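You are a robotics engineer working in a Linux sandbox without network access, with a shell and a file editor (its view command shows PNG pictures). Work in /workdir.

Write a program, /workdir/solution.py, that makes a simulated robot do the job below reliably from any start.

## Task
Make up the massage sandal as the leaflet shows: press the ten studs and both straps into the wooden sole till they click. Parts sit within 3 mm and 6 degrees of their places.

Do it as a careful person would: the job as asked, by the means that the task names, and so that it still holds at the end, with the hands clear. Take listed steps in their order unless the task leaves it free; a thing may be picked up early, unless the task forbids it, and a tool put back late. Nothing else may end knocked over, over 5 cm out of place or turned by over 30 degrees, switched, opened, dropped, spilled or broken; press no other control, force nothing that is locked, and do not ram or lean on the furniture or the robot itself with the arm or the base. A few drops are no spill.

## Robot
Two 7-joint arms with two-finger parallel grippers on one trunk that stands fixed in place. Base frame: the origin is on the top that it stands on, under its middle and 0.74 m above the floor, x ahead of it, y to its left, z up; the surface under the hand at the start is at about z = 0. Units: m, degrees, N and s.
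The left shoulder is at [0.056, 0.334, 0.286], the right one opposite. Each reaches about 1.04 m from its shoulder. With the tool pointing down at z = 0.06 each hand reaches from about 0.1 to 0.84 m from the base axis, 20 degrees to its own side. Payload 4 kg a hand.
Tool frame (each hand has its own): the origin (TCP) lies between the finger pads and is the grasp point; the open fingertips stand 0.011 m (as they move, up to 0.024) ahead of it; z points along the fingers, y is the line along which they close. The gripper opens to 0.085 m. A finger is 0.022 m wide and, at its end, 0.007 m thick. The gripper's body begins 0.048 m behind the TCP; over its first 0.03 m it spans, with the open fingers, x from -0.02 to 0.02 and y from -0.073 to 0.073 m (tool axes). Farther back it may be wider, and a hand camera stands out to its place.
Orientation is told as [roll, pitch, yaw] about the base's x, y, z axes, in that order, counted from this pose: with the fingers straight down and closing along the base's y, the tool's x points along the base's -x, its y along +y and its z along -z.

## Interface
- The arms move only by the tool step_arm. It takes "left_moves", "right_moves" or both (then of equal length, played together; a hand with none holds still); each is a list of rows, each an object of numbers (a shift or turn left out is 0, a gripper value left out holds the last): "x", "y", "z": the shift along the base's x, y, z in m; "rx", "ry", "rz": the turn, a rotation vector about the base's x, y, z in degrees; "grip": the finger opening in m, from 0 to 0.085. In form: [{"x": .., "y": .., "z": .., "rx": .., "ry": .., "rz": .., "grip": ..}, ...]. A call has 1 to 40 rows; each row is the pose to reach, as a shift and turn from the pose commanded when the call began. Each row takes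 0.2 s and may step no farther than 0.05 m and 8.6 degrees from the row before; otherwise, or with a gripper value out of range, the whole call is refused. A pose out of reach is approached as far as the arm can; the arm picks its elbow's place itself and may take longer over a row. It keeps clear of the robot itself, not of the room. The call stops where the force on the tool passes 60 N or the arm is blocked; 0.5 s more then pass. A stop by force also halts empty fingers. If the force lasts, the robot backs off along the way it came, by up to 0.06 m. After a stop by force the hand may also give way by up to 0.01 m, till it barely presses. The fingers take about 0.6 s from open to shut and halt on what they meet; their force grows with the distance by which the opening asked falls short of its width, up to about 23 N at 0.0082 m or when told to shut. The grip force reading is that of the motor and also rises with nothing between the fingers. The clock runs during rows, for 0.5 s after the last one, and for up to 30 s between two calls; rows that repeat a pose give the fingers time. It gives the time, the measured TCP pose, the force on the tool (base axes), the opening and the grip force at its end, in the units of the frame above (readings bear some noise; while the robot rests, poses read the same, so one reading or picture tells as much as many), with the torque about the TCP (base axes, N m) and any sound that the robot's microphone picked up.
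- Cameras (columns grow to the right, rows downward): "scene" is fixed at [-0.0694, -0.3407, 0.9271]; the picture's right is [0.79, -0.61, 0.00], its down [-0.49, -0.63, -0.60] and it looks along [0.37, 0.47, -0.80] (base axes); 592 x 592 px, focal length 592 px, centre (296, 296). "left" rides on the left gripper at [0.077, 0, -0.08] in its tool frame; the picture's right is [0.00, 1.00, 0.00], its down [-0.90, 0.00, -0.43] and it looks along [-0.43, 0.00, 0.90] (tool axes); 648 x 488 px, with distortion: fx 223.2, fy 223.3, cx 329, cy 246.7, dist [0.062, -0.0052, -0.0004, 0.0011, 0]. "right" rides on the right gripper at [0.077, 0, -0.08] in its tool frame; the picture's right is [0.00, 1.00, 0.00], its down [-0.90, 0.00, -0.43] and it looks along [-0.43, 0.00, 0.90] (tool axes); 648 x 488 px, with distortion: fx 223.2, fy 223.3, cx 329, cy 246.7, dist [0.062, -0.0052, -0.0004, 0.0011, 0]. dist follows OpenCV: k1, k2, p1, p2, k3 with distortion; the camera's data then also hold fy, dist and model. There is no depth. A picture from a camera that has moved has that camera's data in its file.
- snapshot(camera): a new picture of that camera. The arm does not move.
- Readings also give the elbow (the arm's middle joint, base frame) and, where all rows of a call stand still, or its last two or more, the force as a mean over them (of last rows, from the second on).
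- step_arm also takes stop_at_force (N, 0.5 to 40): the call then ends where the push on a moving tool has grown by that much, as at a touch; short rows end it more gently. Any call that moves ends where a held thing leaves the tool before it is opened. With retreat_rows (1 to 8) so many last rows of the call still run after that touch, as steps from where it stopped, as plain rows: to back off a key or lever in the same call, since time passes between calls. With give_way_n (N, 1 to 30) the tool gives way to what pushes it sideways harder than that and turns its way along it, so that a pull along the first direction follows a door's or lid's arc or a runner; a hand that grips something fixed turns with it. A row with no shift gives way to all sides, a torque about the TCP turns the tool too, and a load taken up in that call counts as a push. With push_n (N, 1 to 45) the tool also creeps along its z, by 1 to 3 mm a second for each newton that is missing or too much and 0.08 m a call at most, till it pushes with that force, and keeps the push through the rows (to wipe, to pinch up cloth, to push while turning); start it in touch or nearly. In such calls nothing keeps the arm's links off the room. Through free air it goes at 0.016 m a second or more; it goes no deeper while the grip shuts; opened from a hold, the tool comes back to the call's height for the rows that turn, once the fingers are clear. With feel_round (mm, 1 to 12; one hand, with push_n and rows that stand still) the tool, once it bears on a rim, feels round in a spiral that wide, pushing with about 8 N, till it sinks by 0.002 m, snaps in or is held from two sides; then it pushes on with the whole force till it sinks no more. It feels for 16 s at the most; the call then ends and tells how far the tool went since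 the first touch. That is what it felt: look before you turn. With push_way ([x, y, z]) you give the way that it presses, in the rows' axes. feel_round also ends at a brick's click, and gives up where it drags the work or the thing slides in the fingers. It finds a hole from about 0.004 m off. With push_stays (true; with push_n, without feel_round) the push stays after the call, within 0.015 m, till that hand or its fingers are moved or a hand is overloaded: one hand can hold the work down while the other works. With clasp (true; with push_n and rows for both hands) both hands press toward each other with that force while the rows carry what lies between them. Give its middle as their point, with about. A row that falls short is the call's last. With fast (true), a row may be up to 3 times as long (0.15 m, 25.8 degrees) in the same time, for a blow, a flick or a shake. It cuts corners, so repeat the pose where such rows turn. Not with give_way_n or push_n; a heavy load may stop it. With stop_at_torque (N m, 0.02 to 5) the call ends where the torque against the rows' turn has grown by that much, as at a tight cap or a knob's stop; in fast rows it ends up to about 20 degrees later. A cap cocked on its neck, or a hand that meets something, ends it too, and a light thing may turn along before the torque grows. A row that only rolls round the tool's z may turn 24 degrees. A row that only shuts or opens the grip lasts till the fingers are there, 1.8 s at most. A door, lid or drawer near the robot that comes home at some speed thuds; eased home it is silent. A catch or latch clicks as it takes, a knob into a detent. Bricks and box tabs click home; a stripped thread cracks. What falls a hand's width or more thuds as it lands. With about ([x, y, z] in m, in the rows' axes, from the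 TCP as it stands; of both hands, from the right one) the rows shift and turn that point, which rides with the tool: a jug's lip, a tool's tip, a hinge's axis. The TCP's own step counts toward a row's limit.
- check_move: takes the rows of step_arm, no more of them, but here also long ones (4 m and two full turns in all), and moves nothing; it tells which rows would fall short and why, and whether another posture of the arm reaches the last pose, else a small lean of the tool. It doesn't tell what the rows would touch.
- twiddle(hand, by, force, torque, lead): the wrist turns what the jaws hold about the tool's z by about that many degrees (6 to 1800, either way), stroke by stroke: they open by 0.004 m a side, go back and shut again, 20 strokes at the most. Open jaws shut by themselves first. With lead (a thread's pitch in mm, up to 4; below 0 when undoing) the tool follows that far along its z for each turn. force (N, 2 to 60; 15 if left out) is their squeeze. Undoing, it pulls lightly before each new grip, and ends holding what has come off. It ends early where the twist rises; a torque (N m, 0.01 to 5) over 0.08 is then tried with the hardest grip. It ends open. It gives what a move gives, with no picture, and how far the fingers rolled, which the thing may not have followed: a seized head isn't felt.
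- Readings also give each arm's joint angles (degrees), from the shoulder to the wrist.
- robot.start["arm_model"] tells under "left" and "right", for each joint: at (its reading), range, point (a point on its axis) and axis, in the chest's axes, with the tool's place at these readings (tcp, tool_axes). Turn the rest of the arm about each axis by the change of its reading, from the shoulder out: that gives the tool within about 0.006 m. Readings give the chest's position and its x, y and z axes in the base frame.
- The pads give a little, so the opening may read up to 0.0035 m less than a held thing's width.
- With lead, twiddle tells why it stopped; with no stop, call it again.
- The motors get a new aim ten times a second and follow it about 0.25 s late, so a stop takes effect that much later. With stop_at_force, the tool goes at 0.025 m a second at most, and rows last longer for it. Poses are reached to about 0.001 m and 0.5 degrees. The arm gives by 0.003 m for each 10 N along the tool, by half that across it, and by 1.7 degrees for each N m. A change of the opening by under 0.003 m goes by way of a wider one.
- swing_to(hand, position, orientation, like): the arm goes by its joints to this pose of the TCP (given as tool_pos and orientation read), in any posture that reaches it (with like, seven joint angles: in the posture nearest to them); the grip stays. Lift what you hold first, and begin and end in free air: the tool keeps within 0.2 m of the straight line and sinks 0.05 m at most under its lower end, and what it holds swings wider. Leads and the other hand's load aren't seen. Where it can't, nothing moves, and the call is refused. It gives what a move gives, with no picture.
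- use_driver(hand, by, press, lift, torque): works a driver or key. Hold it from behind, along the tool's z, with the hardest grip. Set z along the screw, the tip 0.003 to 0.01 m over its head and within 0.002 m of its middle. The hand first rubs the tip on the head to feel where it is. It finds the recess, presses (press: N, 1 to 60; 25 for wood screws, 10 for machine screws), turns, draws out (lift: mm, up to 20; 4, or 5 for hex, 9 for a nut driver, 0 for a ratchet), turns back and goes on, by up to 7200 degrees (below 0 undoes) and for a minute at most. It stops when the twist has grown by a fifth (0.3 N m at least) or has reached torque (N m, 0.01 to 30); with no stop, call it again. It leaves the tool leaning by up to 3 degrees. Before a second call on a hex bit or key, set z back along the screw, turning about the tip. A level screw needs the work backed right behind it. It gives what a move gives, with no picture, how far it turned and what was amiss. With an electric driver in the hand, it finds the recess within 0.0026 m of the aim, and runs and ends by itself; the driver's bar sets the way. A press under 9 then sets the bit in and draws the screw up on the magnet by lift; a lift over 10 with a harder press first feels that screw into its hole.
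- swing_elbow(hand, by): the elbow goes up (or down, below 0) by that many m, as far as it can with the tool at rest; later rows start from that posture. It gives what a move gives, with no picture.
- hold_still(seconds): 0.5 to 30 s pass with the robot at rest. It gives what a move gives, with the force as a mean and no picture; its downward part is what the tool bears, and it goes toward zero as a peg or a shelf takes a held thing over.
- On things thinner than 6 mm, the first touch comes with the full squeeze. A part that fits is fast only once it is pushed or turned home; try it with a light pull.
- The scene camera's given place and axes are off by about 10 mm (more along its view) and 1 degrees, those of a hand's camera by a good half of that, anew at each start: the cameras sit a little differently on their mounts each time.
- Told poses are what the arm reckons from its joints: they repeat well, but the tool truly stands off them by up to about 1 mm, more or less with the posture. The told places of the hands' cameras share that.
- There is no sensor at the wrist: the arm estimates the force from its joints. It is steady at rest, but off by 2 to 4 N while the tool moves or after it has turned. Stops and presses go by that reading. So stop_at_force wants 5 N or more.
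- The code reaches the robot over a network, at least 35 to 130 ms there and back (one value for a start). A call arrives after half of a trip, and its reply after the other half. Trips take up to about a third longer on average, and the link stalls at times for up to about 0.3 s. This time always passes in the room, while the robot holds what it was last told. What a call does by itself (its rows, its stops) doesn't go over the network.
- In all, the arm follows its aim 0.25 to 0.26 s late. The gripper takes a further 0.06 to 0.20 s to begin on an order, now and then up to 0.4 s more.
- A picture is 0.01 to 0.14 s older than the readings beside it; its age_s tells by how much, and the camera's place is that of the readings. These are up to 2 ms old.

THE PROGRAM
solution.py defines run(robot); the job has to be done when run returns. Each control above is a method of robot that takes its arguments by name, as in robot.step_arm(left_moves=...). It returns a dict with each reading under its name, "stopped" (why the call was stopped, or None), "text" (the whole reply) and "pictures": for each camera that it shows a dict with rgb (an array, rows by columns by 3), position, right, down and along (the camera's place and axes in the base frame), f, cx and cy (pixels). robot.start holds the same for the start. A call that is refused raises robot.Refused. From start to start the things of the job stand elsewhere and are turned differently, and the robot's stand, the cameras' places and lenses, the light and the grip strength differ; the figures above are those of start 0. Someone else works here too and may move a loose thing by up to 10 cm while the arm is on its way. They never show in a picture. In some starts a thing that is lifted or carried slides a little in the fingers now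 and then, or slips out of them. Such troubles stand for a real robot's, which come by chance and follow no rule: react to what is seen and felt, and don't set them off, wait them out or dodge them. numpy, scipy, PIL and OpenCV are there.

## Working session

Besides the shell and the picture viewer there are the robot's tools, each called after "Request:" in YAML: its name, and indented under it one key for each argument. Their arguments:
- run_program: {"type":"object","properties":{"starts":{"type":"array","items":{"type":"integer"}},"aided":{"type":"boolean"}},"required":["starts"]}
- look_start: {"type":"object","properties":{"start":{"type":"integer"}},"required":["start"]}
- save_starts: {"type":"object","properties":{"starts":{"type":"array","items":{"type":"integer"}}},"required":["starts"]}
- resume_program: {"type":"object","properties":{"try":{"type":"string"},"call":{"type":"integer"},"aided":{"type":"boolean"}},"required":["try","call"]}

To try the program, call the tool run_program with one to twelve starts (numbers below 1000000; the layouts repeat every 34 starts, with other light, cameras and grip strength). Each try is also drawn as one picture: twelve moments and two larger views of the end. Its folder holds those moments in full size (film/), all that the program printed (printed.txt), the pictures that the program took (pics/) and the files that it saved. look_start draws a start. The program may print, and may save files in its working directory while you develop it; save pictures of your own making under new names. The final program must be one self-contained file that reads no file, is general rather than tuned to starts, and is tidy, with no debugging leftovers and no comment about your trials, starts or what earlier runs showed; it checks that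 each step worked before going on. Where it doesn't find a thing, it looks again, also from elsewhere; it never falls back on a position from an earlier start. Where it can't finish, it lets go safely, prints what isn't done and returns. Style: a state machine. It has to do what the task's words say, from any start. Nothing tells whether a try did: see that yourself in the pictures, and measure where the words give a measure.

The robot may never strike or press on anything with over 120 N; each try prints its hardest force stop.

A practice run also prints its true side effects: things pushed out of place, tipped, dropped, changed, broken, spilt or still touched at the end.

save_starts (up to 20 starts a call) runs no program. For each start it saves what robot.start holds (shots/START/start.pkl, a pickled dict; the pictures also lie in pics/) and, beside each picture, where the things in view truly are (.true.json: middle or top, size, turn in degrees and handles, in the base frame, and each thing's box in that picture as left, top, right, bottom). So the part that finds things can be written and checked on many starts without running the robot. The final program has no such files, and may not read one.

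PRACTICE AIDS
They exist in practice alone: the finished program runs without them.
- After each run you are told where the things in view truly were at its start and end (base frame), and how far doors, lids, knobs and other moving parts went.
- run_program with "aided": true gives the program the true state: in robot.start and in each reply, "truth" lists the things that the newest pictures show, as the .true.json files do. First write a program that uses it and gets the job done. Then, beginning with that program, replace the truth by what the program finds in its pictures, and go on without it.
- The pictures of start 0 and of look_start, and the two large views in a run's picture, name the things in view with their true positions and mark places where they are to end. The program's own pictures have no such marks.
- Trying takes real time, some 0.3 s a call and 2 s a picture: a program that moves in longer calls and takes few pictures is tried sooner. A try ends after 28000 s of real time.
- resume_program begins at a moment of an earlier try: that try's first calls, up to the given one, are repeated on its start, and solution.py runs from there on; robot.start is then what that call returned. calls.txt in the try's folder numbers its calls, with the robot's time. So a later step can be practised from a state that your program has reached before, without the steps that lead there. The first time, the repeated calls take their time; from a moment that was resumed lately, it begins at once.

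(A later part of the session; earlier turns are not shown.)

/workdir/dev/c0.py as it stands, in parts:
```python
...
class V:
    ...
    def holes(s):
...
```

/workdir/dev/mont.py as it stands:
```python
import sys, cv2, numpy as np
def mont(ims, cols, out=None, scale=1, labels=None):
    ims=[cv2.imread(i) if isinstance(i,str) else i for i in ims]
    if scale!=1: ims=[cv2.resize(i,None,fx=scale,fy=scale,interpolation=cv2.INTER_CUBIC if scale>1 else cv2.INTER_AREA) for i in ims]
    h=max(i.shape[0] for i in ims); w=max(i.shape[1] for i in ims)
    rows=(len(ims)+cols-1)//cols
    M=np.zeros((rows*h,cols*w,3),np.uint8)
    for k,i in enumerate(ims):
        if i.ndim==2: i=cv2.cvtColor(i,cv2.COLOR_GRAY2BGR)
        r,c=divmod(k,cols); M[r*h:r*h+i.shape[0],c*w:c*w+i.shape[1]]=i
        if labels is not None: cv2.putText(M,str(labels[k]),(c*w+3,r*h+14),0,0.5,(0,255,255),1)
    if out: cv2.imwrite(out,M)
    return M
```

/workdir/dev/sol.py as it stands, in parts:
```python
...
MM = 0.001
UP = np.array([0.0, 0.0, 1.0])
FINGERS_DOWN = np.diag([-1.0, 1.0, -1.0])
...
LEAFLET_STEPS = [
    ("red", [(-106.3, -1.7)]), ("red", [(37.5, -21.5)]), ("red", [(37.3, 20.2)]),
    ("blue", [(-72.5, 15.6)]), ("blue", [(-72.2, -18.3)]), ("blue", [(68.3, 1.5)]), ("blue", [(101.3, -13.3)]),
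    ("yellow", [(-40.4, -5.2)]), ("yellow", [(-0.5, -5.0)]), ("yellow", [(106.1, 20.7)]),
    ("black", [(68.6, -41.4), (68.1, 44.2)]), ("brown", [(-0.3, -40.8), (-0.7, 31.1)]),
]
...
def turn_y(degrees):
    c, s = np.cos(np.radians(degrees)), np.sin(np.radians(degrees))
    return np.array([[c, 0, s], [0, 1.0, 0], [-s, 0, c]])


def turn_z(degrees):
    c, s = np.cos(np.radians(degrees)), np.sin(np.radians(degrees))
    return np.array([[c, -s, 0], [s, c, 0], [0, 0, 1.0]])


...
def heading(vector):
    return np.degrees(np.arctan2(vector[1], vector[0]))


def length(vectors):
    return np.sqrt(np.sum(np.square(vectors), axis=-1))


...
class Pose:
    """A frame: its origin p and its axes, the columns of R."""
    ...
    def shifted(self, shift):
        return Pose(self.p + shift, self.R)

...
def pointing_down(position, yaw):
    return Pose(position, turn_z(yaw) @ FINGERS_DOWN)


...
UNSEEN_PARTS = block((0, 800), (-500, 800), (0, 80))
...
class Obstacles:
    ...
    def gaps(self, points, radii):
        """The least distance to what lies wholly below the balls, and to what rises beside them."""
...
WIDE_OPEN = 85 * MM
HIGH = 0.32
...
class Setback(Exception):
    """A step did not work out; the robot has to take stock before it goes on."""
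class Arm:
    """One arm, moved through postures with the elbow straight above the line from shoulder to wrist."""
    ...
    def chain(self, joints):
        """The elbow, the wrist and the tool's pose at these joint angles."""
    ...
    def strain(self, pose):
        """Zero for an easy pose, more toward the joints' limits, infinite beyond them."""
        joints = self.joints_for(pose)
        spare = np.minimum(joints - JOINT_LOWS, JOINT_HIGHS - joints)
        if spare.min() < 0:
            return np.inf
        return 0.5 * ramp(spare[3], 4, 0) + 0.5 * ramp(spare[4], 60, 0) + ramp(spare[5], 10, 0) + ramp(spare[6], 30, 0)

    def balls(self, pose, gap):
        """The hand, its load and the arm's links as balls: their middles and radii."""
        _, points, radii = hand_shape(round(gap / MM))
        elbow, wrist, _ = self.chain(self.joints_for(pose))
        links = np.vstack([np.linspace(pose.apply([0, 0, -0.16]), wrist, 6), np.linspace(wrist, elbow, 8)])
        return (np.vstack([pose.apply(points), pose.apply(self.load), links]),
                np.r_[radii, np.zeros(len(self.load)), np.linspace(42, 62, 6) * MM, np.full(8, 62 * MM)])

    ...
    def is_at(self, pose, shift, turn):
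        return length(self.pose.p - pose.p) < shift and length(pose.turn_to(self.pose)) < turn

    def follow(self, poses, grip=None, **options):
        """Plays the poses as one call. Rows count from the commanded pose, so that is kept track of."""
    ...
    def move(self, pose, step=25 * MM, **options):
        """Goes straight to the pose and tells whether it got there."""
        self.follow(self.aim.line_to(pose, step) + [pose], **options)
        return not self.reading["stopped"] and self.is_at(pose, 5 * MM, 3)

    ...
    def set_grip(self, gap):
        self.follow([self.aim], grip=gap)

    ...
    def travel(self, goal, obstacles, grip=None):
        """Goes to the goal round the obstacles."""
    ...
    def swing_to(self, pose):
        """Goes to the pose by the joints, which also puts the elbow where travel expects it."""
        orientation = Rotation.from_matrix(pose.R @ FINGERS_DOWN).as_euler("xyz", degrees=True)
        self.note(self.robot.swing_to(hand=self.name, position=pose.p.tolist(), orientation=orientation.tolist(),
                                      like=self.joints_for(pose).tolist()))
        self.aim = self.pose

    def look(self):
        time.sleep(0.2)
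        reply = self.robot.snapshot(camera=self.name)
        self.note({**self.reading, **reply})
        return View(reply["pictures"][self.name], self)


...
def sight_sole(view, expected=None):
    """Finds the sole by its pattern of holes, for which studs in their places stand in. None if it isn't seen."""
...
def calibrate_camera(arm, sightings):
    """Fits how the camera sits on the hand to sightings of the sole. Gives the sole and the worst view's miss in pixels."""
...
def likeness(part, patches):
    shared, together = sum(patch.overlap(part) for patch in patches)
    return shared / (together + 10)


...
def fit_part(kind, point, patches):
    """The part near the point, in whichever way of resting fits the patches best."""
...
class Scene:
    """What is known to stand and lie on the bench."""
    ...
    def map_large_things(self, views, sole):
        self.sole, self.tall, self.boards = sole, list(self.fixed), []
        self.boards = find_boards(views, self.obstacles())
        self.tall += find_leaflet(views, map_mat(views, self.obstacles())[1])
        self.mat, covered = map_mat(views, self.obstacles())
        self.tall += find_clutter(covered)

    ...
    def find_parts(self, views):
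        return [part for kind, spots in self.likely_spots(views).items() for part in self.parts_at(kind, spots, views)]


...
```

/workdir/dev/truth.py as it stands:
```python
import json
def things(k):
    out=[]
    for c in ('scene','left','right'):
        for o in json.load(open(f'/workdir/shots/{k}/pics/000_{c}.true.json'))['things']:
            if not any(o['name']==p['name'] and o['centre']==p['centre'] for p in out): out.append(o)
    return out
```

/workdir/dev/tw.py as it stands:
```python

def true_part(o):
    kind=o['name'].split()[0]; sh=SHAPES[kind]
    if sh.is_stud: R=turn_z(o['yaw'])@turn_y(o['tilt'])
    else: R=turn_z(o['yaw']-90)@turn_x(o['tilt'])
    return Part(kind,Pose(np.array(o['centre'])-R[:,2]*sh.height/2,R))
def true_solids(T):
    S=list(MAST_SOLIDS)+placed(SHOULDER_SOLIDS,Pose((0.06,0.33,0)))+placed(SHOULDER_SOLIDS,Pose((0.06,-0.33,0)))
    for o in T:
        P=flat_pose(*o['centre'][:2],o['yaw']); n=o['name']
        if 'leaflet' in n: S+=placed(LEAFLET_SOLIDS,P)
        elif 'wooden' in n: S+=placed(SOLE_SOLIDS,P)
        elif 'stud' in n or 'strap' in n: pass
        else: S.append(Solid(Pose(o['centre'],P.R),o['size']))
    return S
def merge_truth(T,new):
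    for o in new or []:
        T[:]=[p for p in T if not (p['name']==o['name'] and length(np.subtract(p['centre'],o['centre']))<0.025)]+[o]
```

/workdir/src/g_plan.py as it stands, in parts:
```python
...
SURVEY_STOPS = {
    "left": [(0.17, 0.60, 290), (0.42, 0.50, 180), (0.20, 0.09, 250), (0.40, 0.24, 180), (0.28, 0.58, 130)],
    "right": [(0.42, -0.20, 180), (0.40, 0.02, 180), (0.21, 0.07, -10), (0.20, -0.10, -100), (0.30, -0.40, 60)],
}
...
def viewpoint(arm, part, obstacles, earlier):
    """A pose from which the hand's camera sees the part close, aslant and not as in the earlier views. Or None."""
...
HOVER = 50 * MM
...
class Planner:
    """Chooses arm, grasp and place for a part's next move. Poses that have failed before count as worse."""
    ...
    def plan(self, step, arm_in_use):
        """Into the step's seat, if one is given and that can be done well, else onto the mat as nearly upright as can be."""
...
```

```bash
cd /workdir && cat > src/h_job.py <<'E'


# ------------------------------------------------------------------------------------ the job

MOST_SETBACKS, MOST_INSPECTIONS = 25, 70
TOUCH = 10
PEG_CLEARANCE = 5 * MM
GOOD_LIKENESS = 0.55


class State(Enum):
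    GET_READY = auto()
    SURVEY = auto()
    CALIBRATE = auto()
    TAKE_STOCK = auto()
    CHOOSE = auto()
    INSPECT = auto()
    PLAN = auto()
    APPROACH = auto()
    PICK = auto()
    CARRY = auto()
    INSERT = auto()
    SET_DOWN = auto()
    PRESS = auto()
    CONFIRM = auto()
    FINAL_CHECK = auto()
    RECOVER = auto()
    FINISH = auto()
    DONE = auto()


class Job:
    """The state machine. Each state is a method that returns the next state; a setback leads to RECOVER."""

    def __init__(self, robot):
        self.robot = robot
        self.arms = [Arm(robot, "left"), Arm(robot, "right")]
        self.arm, self.scene = self.arms[0], Scene(self.arms)
        self.uncalibrated = list(self.arms)
        self.views = []
        self.step = self.part = self.plan = None
        self.holding = self.in_the_way = False
        self.unclicked = set()
        self.failures = []
        self.setbacks = self.surveys = self.inspections = 0

    def run(self):
        state = State.GET_READY
        while state is not State.DONE:
            try:
                state = getattr(self, state.name.lower())()
            except (Setback, self.robot.Refused) as trouble:
                print(f"{state.name}: {trouble}")
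                self.setbacks += 1
                state = State.RECOVER if self.setbacks < MOST_SETBACKS + 3 else State.DONE
        undone = [LEAFLET_STEPS[step][0] for step in self.steps_left()]
        print(f"Not done: these parts are not pressed in: {', '.join(undone)}." if undone else "The sandal is made up.")

    # ---- helpers

    def steps_left(self):
        return [step for step in range(len(LEAFLET_STEPS)) if step not in self.scene.fitted - self.unclicked]

    def planner(self):
        return Planner(self.scene, self.part, self.failures)

    def go(self, pose, grip=None):
        parts = self.scene.parts(but=self.part if self.holding else None)
        self.arm.travel(pose, self.scene.obstacles(parts, self.arm), grip)

    def park(self):
        if not self.arm.is_at(self.arm.parking, 10 * MM, 3):
            self.go(self.arm.parking)

    def use(self, arm):
        """Makes this the working arm; the other one waits out of its way."""
        if arm is not self.arm:
            self.park()
            self.arm = arm

    def nearest_arm(self, point):
        return min(self.arms, key=lambda arm: length(point - arm.shoulder) - 0.15 * (arm is self.arm))

    def fail_at(self, pose, reason):
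        self.failures.append((self.arm, pose))
        raise Setback(reason)

    def check_hold(self):
        if not -4 * MM < self.arm.gap - self.plan.grasp.width < 3 * MM or self.arm.gap < 1.5 * MM:
            self.fail_at(self.plan.pick, f"the {self.part.kind} part is not in the fingers as it should be")

    def let_go(self, gap):
        self.arm.set_grip(min(gap, WIDE_OPEN))
        self.holding, self.arm.load = False, np.zeros((0, 3))

    def rise(self, height=HOVER):
        if not self.arm.move(self.arm.aim.shifted(UP * height), 15 * MM):
            raise Setback(f"the hand did not come up freely: {self.arm.reading['stopped']}")

    def close_views(self, count):
        """Looks at the part from several sides."""
        views, obstacles = [], self.scene.obstacles(self.scene.parts(but=self.part), self.arm)
        for _ in range(count):
            pose = viewpoint(self.arm, self.part, obstacles, views)
            if pose is None:
                raise Setback(f"there is no place to see the {self.part.kind} part from")
            self.go(pose)
            views.append(self.arm.look())
        return views

    def patches(self, views):
        return self.scene.patches(views, self.part.kind, self.part.middle, self.scene.parts(but=self.part))

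    def overviews(self):
        """Poses from which the working arm sees the whole sole."""
        middle, obstacles = self.scene.sole.p, self.scene.obstacles(self.scene.parts(), self.arm)
        for (yaw, pitch, z) in SOLE_STOPS:
            turn = turn_z(heading(middle - self.arm.shoulder) + self.arm.side * yaw) @ turn_y(pitch) @ FINGERS_DOWN
            for rise in (0, 0.04, 0.08, 0.14):
                pose = Pose(middle + UP * (z + rise), turn)
                if np.isfinite(self.arm.strain(pose)) and obstacles.gaps(*self.arm.balls(pose, self.arm.gap)).min() > 0.02:
                    yield pose
                    break

    def locate_sole(self):
        """Finds the sole from where the hand is, or else from higher up. Steps whose holes are empty count as undone."""
        for pose in chain([None], self.overviews()):
            if pose:
                self.go(pose)
            sighting = sight_sole(self.arm.look(), self.scene.sole)
            if sighting:
                self.scene.sole = sighting.sole
                self.scene.fitted -= set(HOLE_STEPS[sighting.holes[~sighting.filled]])
                return sighting.view
        raise Setback("the sole is not where it was")

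    def push_down(self, force, **options):
        """Presses straight down, then takes the push off. Tells where the tool has come to."""
        self.arm.follow([self.arm.aim] * 3, push_n=force, push_way=[0, 0, -1], **options)
        reached = self.arm.pose
        self.arm.follow([reached])
        return reached

    # ---- states

    def get_ready(self):
        for arm in self.arms:
            arm.move(Pose((*arm.aim.p[:2], HIGH + 0.03), arm.aim.R))
        for arm in self.arms:
            arm.swing_to(arm.parking)
            if not arm.is_at(arm.parking, 10 * MM, 3):
                raise Setback(f"the {arm.name} arm did not reach its parking place")
        return State.SURVEY

    def survey(self):
        """Pictures of the whole bench; each later round is taken from somewhat other places."""
        aside = np.sin(2.0 * self.surveys)
        self.surveys += 1
        self.views = []
        for arm in sorted(self.arms, key=lambda arm: arm is not self.arm):
            self.use(arm)
            for x, y, yaw in SURVEY_STOPS[arm.name]:
                pose = pointing_down((x + 0.025 * aside, y - 0.025 * aside, HIGH), yaw + 20 * aside)
                if np.isfinite(arm.strain(pose)):
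                    self.go(pose)
                    self.views.append(arm.look())
        return State.CALIBRATE if self.uncalibrated else State.TAKE_STOCK

    def calibrate(self):
        self.scene.map_large_things(self.views)
        self.scene.tall.append(UNSEEN_PARTS)
        for arm in sorted(self.uncalibrated, key=lambda arm: arm is not self.arm):
            self.use(arm)
            for _ in range(3):
                sightings = []
                for pose in self.overviews():
                    self.go(pose)
                    sightings += filter(None, [sight_sole(arm.look())])
                self.scene.sole = sightings[-1].sole if sightings else self.scene.sole
                if len(sightings) >= 3 and calibrate_camera(arm, sightings):
                    self.uncalibrated.remove(arm)
                    self.views.append(sightings[0].view)
                    break
            else:
                raise Setback(f"the {arm.name} camera could not be calibrated on the sole")
        return State.TAKE_STOCK

    def take_stock(self):
        scene = self.scene
        scene.map_large_things(self.views)
        scene.loose = []
        for part in scene.find_parts(self.views):
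            step = scene.step_of(part)
            if step is None:
                scene.loose.append(part)
            elif step not in scene.fitted:
                scene.fitted.add(step)
                self.unclicked.add(step)
        return State.CHOOSE

    def choose(self):
        if not self.steps_left():
            return State.FINAL_CHECK
        self.step, self.in_the_way = self.steps_left()[0], False
        if self.step in self.scene.fitted:
            return State.PRESS
        kind = LEAFLET_STEPS[self.step][0]

        def bother(part):
            troubles = sum(length(pose.p - part.middle) < 50 * MM for _, pose in self.failures)
            return troubles + length(part.middle - self.arm.shoulder)

        self.part = min((part for part in self.scene.loose if part.kind == kind), key=bother, default=None)
        if self.part is None:
            raise Setback(f"no loose {kind} part is in sight")
        return State.INSPECT

    def inspect(self):
        self.inspections += 1
        if self.inspections > MOST_INSPECTIONS:
            return State.FINISH
        self.use(self.nearest_arm(self.part.middle))
        plain = self.part.shape.is_stud and self.part.tilt < 1
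        patches = self.patches(self.close_views(2 if plain else 3))
        part = fit_part(self.part.kind, self.part.middle, patches) if len(patches) > 1 else None
        if part is None or likeness(part, patches) < GOOD_LIKENESS:
            self.fail_at(Pose(self.part.middle), f"the {self.part.kind} part is not where it was seen")
        self.scene.loose[self.scene.loose.index(self.part)] = self.part = part
        return State.PLAN

    def plan_move(self):
        pass
E
grep -n "sight_sole\|calibrate_camera" src/*.py dev/off.py | head -20; sed -n 1,60p dev/e4.py; ls runs; grep -h "snap\|pop" runs/00[4-7]*/printed.txt runs/00[4-7]*/log.txt 2>/dev/null | head -20
```

```text
src/e_view.py:140:def sight_sole(view, expected=None):
src/e_view.py:182:def calibrate_camera(arm, sightings):
src/h_job.py:130:            sighting = sight_sole(self.arm.look(), self.scene.sole)
src/h_job.py:178:                    sightings += filter(None, [sight_sole(arm.look())])
src/h_job.py:180:                if len(sightings) >= 3 and calibrate_camera(arm, sightings):
dev/off.py:37:        a.camera_mount=Pose(); S=[sight_sole(v) for v in V if v.arm is a and v.tag=='cal']
dev/off.py:40:        if S: out[a.name]=calibrate_camera(a,S)
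dev/off.py:47:    S=[s for s in map(sight_sole,V) if s]; return min(S,key=lambda s:length(s.view.camera.p-s.sole.p)).sole
def main(robot):
    L,R,s0=setup(robot); T=robot.start['truth']
    sl=calib(L,s0); L.go(L.home); sr=calib(R,s0); R.go(R.home)
    if s0.p[0]<0.3:
        # side pictures of the hand and of held parts
        def eye(tgt,d):
            Rm=turn_z(-90)@turn_y(-50)@turn_z(180)@FINGERS_DOWN@turn_y(0)
            Rm=turn_z(-90)@turn_y(-75)@turn_z(180)@FINGERS_DOWN
            return Pose(np.array(tgt)+[0,d,0]-Rm@[0.077,0,-0.08],Rm)
        show=np.array([0.3,-0.08,0.3])
        L.go(eye(show+[0,0,0.08],0.26))
        for yaw,g in ((0,0.085),(-90,0.085),(-90,0.045),(-90,0.02)):
            R.go(tool(show,yaw),grip=g); R.grip(g); L.last=R.last; L.snap('hand')
        L.line(eye(show+[0,0,-0.035],0.26))
        for n,p,zt in (('red',(0.154,0.037),0.016),('blue',(0.387,0.08),0.016),('yellow',(0.374,0.034),0.018)):
            R.go(tool([*p,0.14],-10),grip=0.032); R.line(tool([*p,zt+0.024],-10),0.02); R.grip(0); R.line(tool([*p,0.14],-10))
            R.go(tool(show,-90)); b=L.aim; L.line(eye(show+[0,0,-0.035],0.06)); L.snap(n); L.line(b)
            R.go(tool([*p,0.14],-10)); R.line(tool([*p,zt+0.024],-10),0.02); R.grip(0.032); R.line(tool([*p,0.14],-10)); R.snap(); tr(R,n)
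        return
    a=R; sole=sr; o=[o for o in T if 'black' in o['name']][0]; p=o['centre'][:2]; H=0.055
    def yawfor(y,p):
        az=heading(np.r_[p[:2],0]-a.S); return y if 20<(a.sg*(y-az))%360<200 else y+180
    y=yawfor(o['yaw']+90,p); zt=H-0.016+0.0235
    a.go(tool([*p,0.14],y),grip=0.045); a.snap('pre'); a.line(tool([*p,zt],y),0.02); a.grip(0); a.line(tool([*p,0.17],y)); a.snap('held')
    first=s0.p[1]>0.19
    for dx,dy,dyaw in (((0,0,0),) if first else ((1.5,-1.5,1.0),)):
        c=sole.apply([*HOLES[10:12].mean(0),0]); y=yawfor(heading(sole.apply(at_height(HOLES[11],0))[0]-sole.apply(at_height(HOLES[10],0))[0]),c)
        a.go(tool([*c[:2],0.17],y)); a.line(tool([*c[:2],zt+0.045],y)); sole=track(a.snap('over'),sole)
        c=sole.apply([*HOLES[10:12].mean(0),0])+np.r_[dx,dy,0]*MM; y=dyaw+yawfor(heading(sole.apply(at_height(HOLES[11],0))[0]-sole.apply(at_height(HOLES[10],0))[0]),c)
        a.line(tool([*c[:2],zt+0.031],y),0.007); a.snap('over')
        a.follow([a.aim]*3,push_n=15,feel_round=4); a.snap('in'); tr(a,'black')
        a.follow([a.aim]*4,push_n=20); a.snap('in'); tr(a,'black')
        b=a.aim; a.grip(0.045); a.snap('in'); tr(a,'black'); a.grip(0); a.line(b.shifted([0,0,0.008]),0.002); a.snap('in'); tr(a,'black'); a.line(b,0.002)
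        a.line(b.shifted([0,0,-0.006]),0.002,hold=2); a.grip(0.045); a.line(b);  a.grip(0); a.line(b.shifted([0,0,0.008]),0.002); a.snap('in'); tr(a,'black'); a.line(b,0.002); a.grip(0.045)
        a.line(b.shifted([0,0,0.06])); a.snap('after'); tr(a,'black')
003_start0
004_start0
005_start27
005_start28
005_start32
006_start27
006_start28
006_start32
007_start32
008_start0
008_start15
009_start1
009_start10
009_start11
009_start16
009_start17
009_start29
009_start3
009_start30
009_start4
009_start5
     ['heard: snap']
     ['heard: pop']
     ['the left tool went since the first touch: [-0.0033, 0.0012, -0.0108]', 'heard: snap', 'stopped in row 3 (left hand): it sank and bears again, or is held from two sides; the commanded pose is now the measured one']
r 8.5 [325.7 130.9  93.5] err [  1.1  -1.  -13.3] [-0.1  0.1 -0.2] F [0.7, -0.3, 1.0] gap 0.0256 {'push_n': 15, 'feel_round': 4} ['the right tool went since the first touch: [0.0011, -0.0015, -0.01]', 'heard: snap', 'stopped in row 3 (right hand): it sank and bears again, or is held from two sides; the commanded pose is now t']
r 3.9 [326.1 107.7  93.5] err [ -0.4   1.2 -13. ] [-0.5 -0.1 -1.9] F [-0.5, 1.3, 1.5] gap 0.0255 {'push_n': 15, 'feel_round': 4} ['the right tool went since the first touch: [-0.0005, 0.0006, -0.0086]', 'heard: snap', 'stopped in row 3 (right hand): it sank and bears again, or is held from two sides; the commanded pose is now t']
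```

```bash
cd /workdir && grep -l "pop" runs/00[4-7]*/*.txt; f=$(grep -l "pop" runs/00[4-7]*/printed.txt runs/00[4-7]*/log.txt 2>/dev/null| head -1); grep -B14 -A6 "pop" $f | cut -c1-220; echo; grep -A16 "heard: snap" runs/006_start27/log.txt | cut -c1-200; sed -n 1,40p dev/e3.py
```

```text
runs/004_start0/printed.txt
left -> [0.3969 0.2451 0.1   ] t 16.0 [0.3971, 0.246, 0.0988] [0.1, -0.2, 19.7] F [2.0, -1.3, 0.6] gap 0.0202 22.4 stop None 5.8s
left -> [0.3969 0.2451 0.07  ] t 16.8 [0.3963, 0.2444, 0.0712] [-0.1, 0.0, 20.2] F [2.4, 0.3, -1.0] gap 0.0202 22.4 stop None 1.3s
left -> [0.3969 0.2451 0.068 ] t 17.5 [0.3972, 0.2458, 0.067] [-0.1, 0.1, 20.2] F [2.0, 0.0, -0.4] gap 0.0202 22.4 stop None 1.4s
left -> [0.3969 0.2451 0.064 ] t 18.7 [0.3973, 0.2443, 0.0651] [-0.1, 0.1, 19.7] F [2.4, 0.0, -0.7] gap 0.0202 22.9 stop None 2.0s
left -> [0.3969 0.2451 0.062 ] t 19.8 [0.3968, 0.2447, 0.0619] [0.1, -0.5, 20.2] F [4.1, -0.9, -0.6] gap 0.0202 22.8 stop None 2.9s
left -> [0.3969 0.2451 0.06  ] t 21.0 [0.3973, 0.2451, 0.06] [0.1, 0.3, 19.7] F [1.7, -2.6, -0.6] gap 0.0202 22.7 stop None 2.2s
left -> [0.3969 0.2451 0.058 ] t 22.1 [0.3967, 0.2455, 0.0584] [-0.2, 0.1, 20.1] F [3.8, -2.8, 0.9] gap 0.0202 22.6 stop None 2.5s
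left -> [0.3969 0.2451 0.056 ] t 23.2 [0.3968, 0.2451, 0.0555] [0.0, -0.3, 20.2] F [3.4, -2.1, 0.0] gap 0.0202 22.5 stop None 2.3s
left -> [0.3969 0.2451 0.054 ] t 24.4 [0.3967, 0.2452, 0.0545] [-0.1, 0.2, 19.8] F [3.5, -0.9, 0.8] gap 0.0202 22.6 stop None 2.6s
     ['heard: snap']
left -> [0.3969 0.2451 0.052 ] t 25.5 [0.3968, 0.2452, 0.0544] [-0.1, 0.2, 19.8] F [2.2, -0.2, 7.0] gap 0.0202 22.4 stop None 3.4s
left -> [0.3969 0.2451 0.05  ] t 26.7 [0.3967, 0.2453, 0.054] [0.2, -0.2, 20.4] F [-0.6, 0.8, 16.8] gap 0.0202 22.7 stop None 2.3s
left -> [0.3969 0.2451 0.048 ] t 27.8 [0.3968, 0.2453, 0.0523] [0.1, -0.2, 20.0] F [-3.6, 3.0, 27.9] gap 0.0202 23.0 stop None 2.5s
left -> None t 29.5 [0.3968, 0.2452, 0.0523] [0.1, -0.2, 19.9] F [4.1, -0.8, -1.6] gap 0.0277 0.0 stop None 3.3s
     ['heard: pop']
left -> [0.3969 0.2451 0.1   ] t 30.4 [0.3979, 0.2449, 0.0891] [-0.2, 0.1, 19.9] F [1.5, -1.4, -0.2] gap 0.0277 0.0 stop None 2.0s
[('wooden sole', [0.371, 0.142, 0.014], 0), ('red massage stud', [0.396, 0.245, 0.03], 0)]
left -> [0.21  0.061 0.1  ] t 32.8 [0.2089, 0.0608, 0.099] [0.4, 0.2, 0.1] F [1.7, 0.7, -0.3] gap 0.0335 0.1 stop None 3.0s
left -> [0.21  0.061 0.06 ] t 33.7 [0.2098, 0.0612, 0.0604] [0.1, -0.1, 0.1] F [1.9, -0.5, 1.0] gap 0.0335 0.0 stop None 1.1s
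left -> [0.21  0.061 0.036] t 34.9 [0.2106, 0.0609, 0.0357] [-0.3, 0.2, 0.1] F [1.3, -0.1, 0.7] gap 0.0335 0.0 stop None 1.4s
left -> None t 36.1 [0.2106, 0.0609, 0.0357] [-0.3, 0.2, 0.1] F [1.5, 0.0, 0.4] gap 0.0158 23.0 stop None 2.2s

r 8.5 [325.7 130.9  93.5] err [  1.1  -1.  -13.3] [-0.1  0.1 -0.2] F [0.7, -0.3, 1.0] gap 0.0256 {'push_n': 15, 'feel_round': 4} ['the right tool went since the first touch: [0.0011, -0.0015, -0.01]',
   truth [('wooden', [0.329, 0.199, 0.014], -95.0, 0), ('black ', [0.325, 0.13, 0.046], -95.0, 0)]
r 1.8 [326.8 129.9  80.2] err [-0.1  0.1  0. ] [0. 0. 0.] F [-1.9, -6.9, 20.7] gap 0.0256 {'push_n': 20} 
   truth [('wooden', [0.329, 0.199, 0.014], -95.0, 0), ('black ', [0.325, 0.13, 0.046], -95.0, 0)]
r 1.8 [326.7 130.   80.2] err [ 0.  -0.2  0. ] [-0.   0.  -0.1] F [1.3, 0.0, -0.5] gap 0.0449  
   truth [('wooden', [0.329, 0.199, 0.014], -95.0, 0), ('black ', [0.325, 0.13, 0.046], -95.0, 0)]
r 1.5 [326.7 130.   80.2] err [-0.1 -0.3 -0.1] [-0.   0.  -0.1] F [1.2, 0.0, -0.5] gap 0.0256  
r 1.7 [326.7 130.   88.2] err [-0.1 -0.2 -8.1] [-0.   0.  -0.1] F [0.2, -1.9, 4.7] gap 0.0256  
   truth [('wooden', [0.329, 0.199, 0.014], -95.0, 0), ('black ', [0.325, 0.13, 0.046], -95.0, 0)]
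r 2.0 [326.7 130.   80.2] err [-0.1 -0.2 -0.1] [-0.  -0.1 -0.1] F [-1.6, -6.8, 19.3] gap 0.026  
r 1.8 [326.7 130.   74.2] err [-0.1 -0.1  5.7] [ 0.2 -0.4  0. ] F [-3.1, -11.0, 30.3] gap 0.0256  
r 2.2 [326.7 130.   74.2] err [-0.8 -0.9  5.8] [ 0.2 -0.5  0. ] F [0.9, -0.4, -1.5] gap 0.0449  
r 0.9 [326.7 130.   80.2] err [ -0.4   0.2 -11.1] [ 0.   0.1 -0. ] F [0.5, 1.1, -0.5] gap 0.0449  
r 1.2 [326.7 130.   80.2] err [ -0.5  -0.7 -10.8] [-0.1  0.   0. ] F [0.4, 0.1, -0.4] gap 0.0256  
r 1.8 [326.7 130.   88.2] err [ -0.3   0.  -11.2] [-0.5  0.   0. ] F [0.9, 2.0, -5.6] gap 0.0256  
   truth [('wooden', [0.329, 0.198, 0.021], -95.0, 0), ('black ', [0.325, 0.13, 0.053], -95.0, 0)]
r 2.1 [326.7 130.   80.2] err [ -0.4  -0.5 -10.8] [ 0.   0.1 -0. ] F [0.7, 2.1, -3.6] gap 0.0256  
def run(robot):
    x=X(robot); T=robot.start['truth']
    sole=[o for o in T if 'sole' in o['name']][0]; c=np.array(sole['centre'][:2])
    for h,sg in (('left',1),('right',-1)):
        p,R=x.pose(h); x.move(h,[p[0],p[1],0.36])
        jswing(x,h,[0.33,sg*0.45,0.33],rpy(0,0,sg*90)); x.snap(h,'survey')
    def view(h,tgt,yaw,pitch,dist,tag):
        R=rpy(0,pitch,yaw); a=R@np.array([-0.26,0,0.966]); p=np.array(tgt)-a*dist-R@[0.077,0,-0.08]
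        jstep(x,h,p,R); time.sleep(0.2); x.snap(h,tag)
    for h,sg in (('left',1),('right',-1)):
        if h=='left':
            jstep(x,h,[0.2,0.62,0.25],rpy(0,10,90)); x.snap(h,'survey')
            jstep(x,h,[0.42,0.5,0.28],rpy(0,10,45)); x.snap(h,'survey')
            jstep(x,h,[0.33,0.25,0.28],rpy(0,10,10)); x.snap(h,'survey')
        else:
            jstep(x,h,[0.40,-0.2,0.28],rpy(0,10,-10)); x.snap(h,'survey')
            jstep(x,h,[0.28,-0.05,0.28],rpy(0,10,0)); x.snap(h,'survey')
        a=np.degrees(np.arctan2(c[1]-sg*0.33,c[0]-0.06))
        for dy,pt,d in ((30,0,0.2),(85,15,0.17),(140,0,0.22)):
            view(h,[*c,0.028],a+sg*dy,pt,d,'cal')
        st=[o for o in T if ('brown' if h=='left' else 'black') in o['name']]
        if st:
            s=np.array(st[0]['centre']); a=np.degrees(np.arctan2(s[1]-sg*0.33,s[0]-0.06))
            for dy,pt,d in ((25,15,0.17),(90,-20,0.2),(90,40,0.2)):
                view(h,s,a+sg*dy,pt,d,'strap')
        jstep(x,h,[0.33,sg*0.45,0.33],rpy(0,0,sg*90))
    x.save()
```

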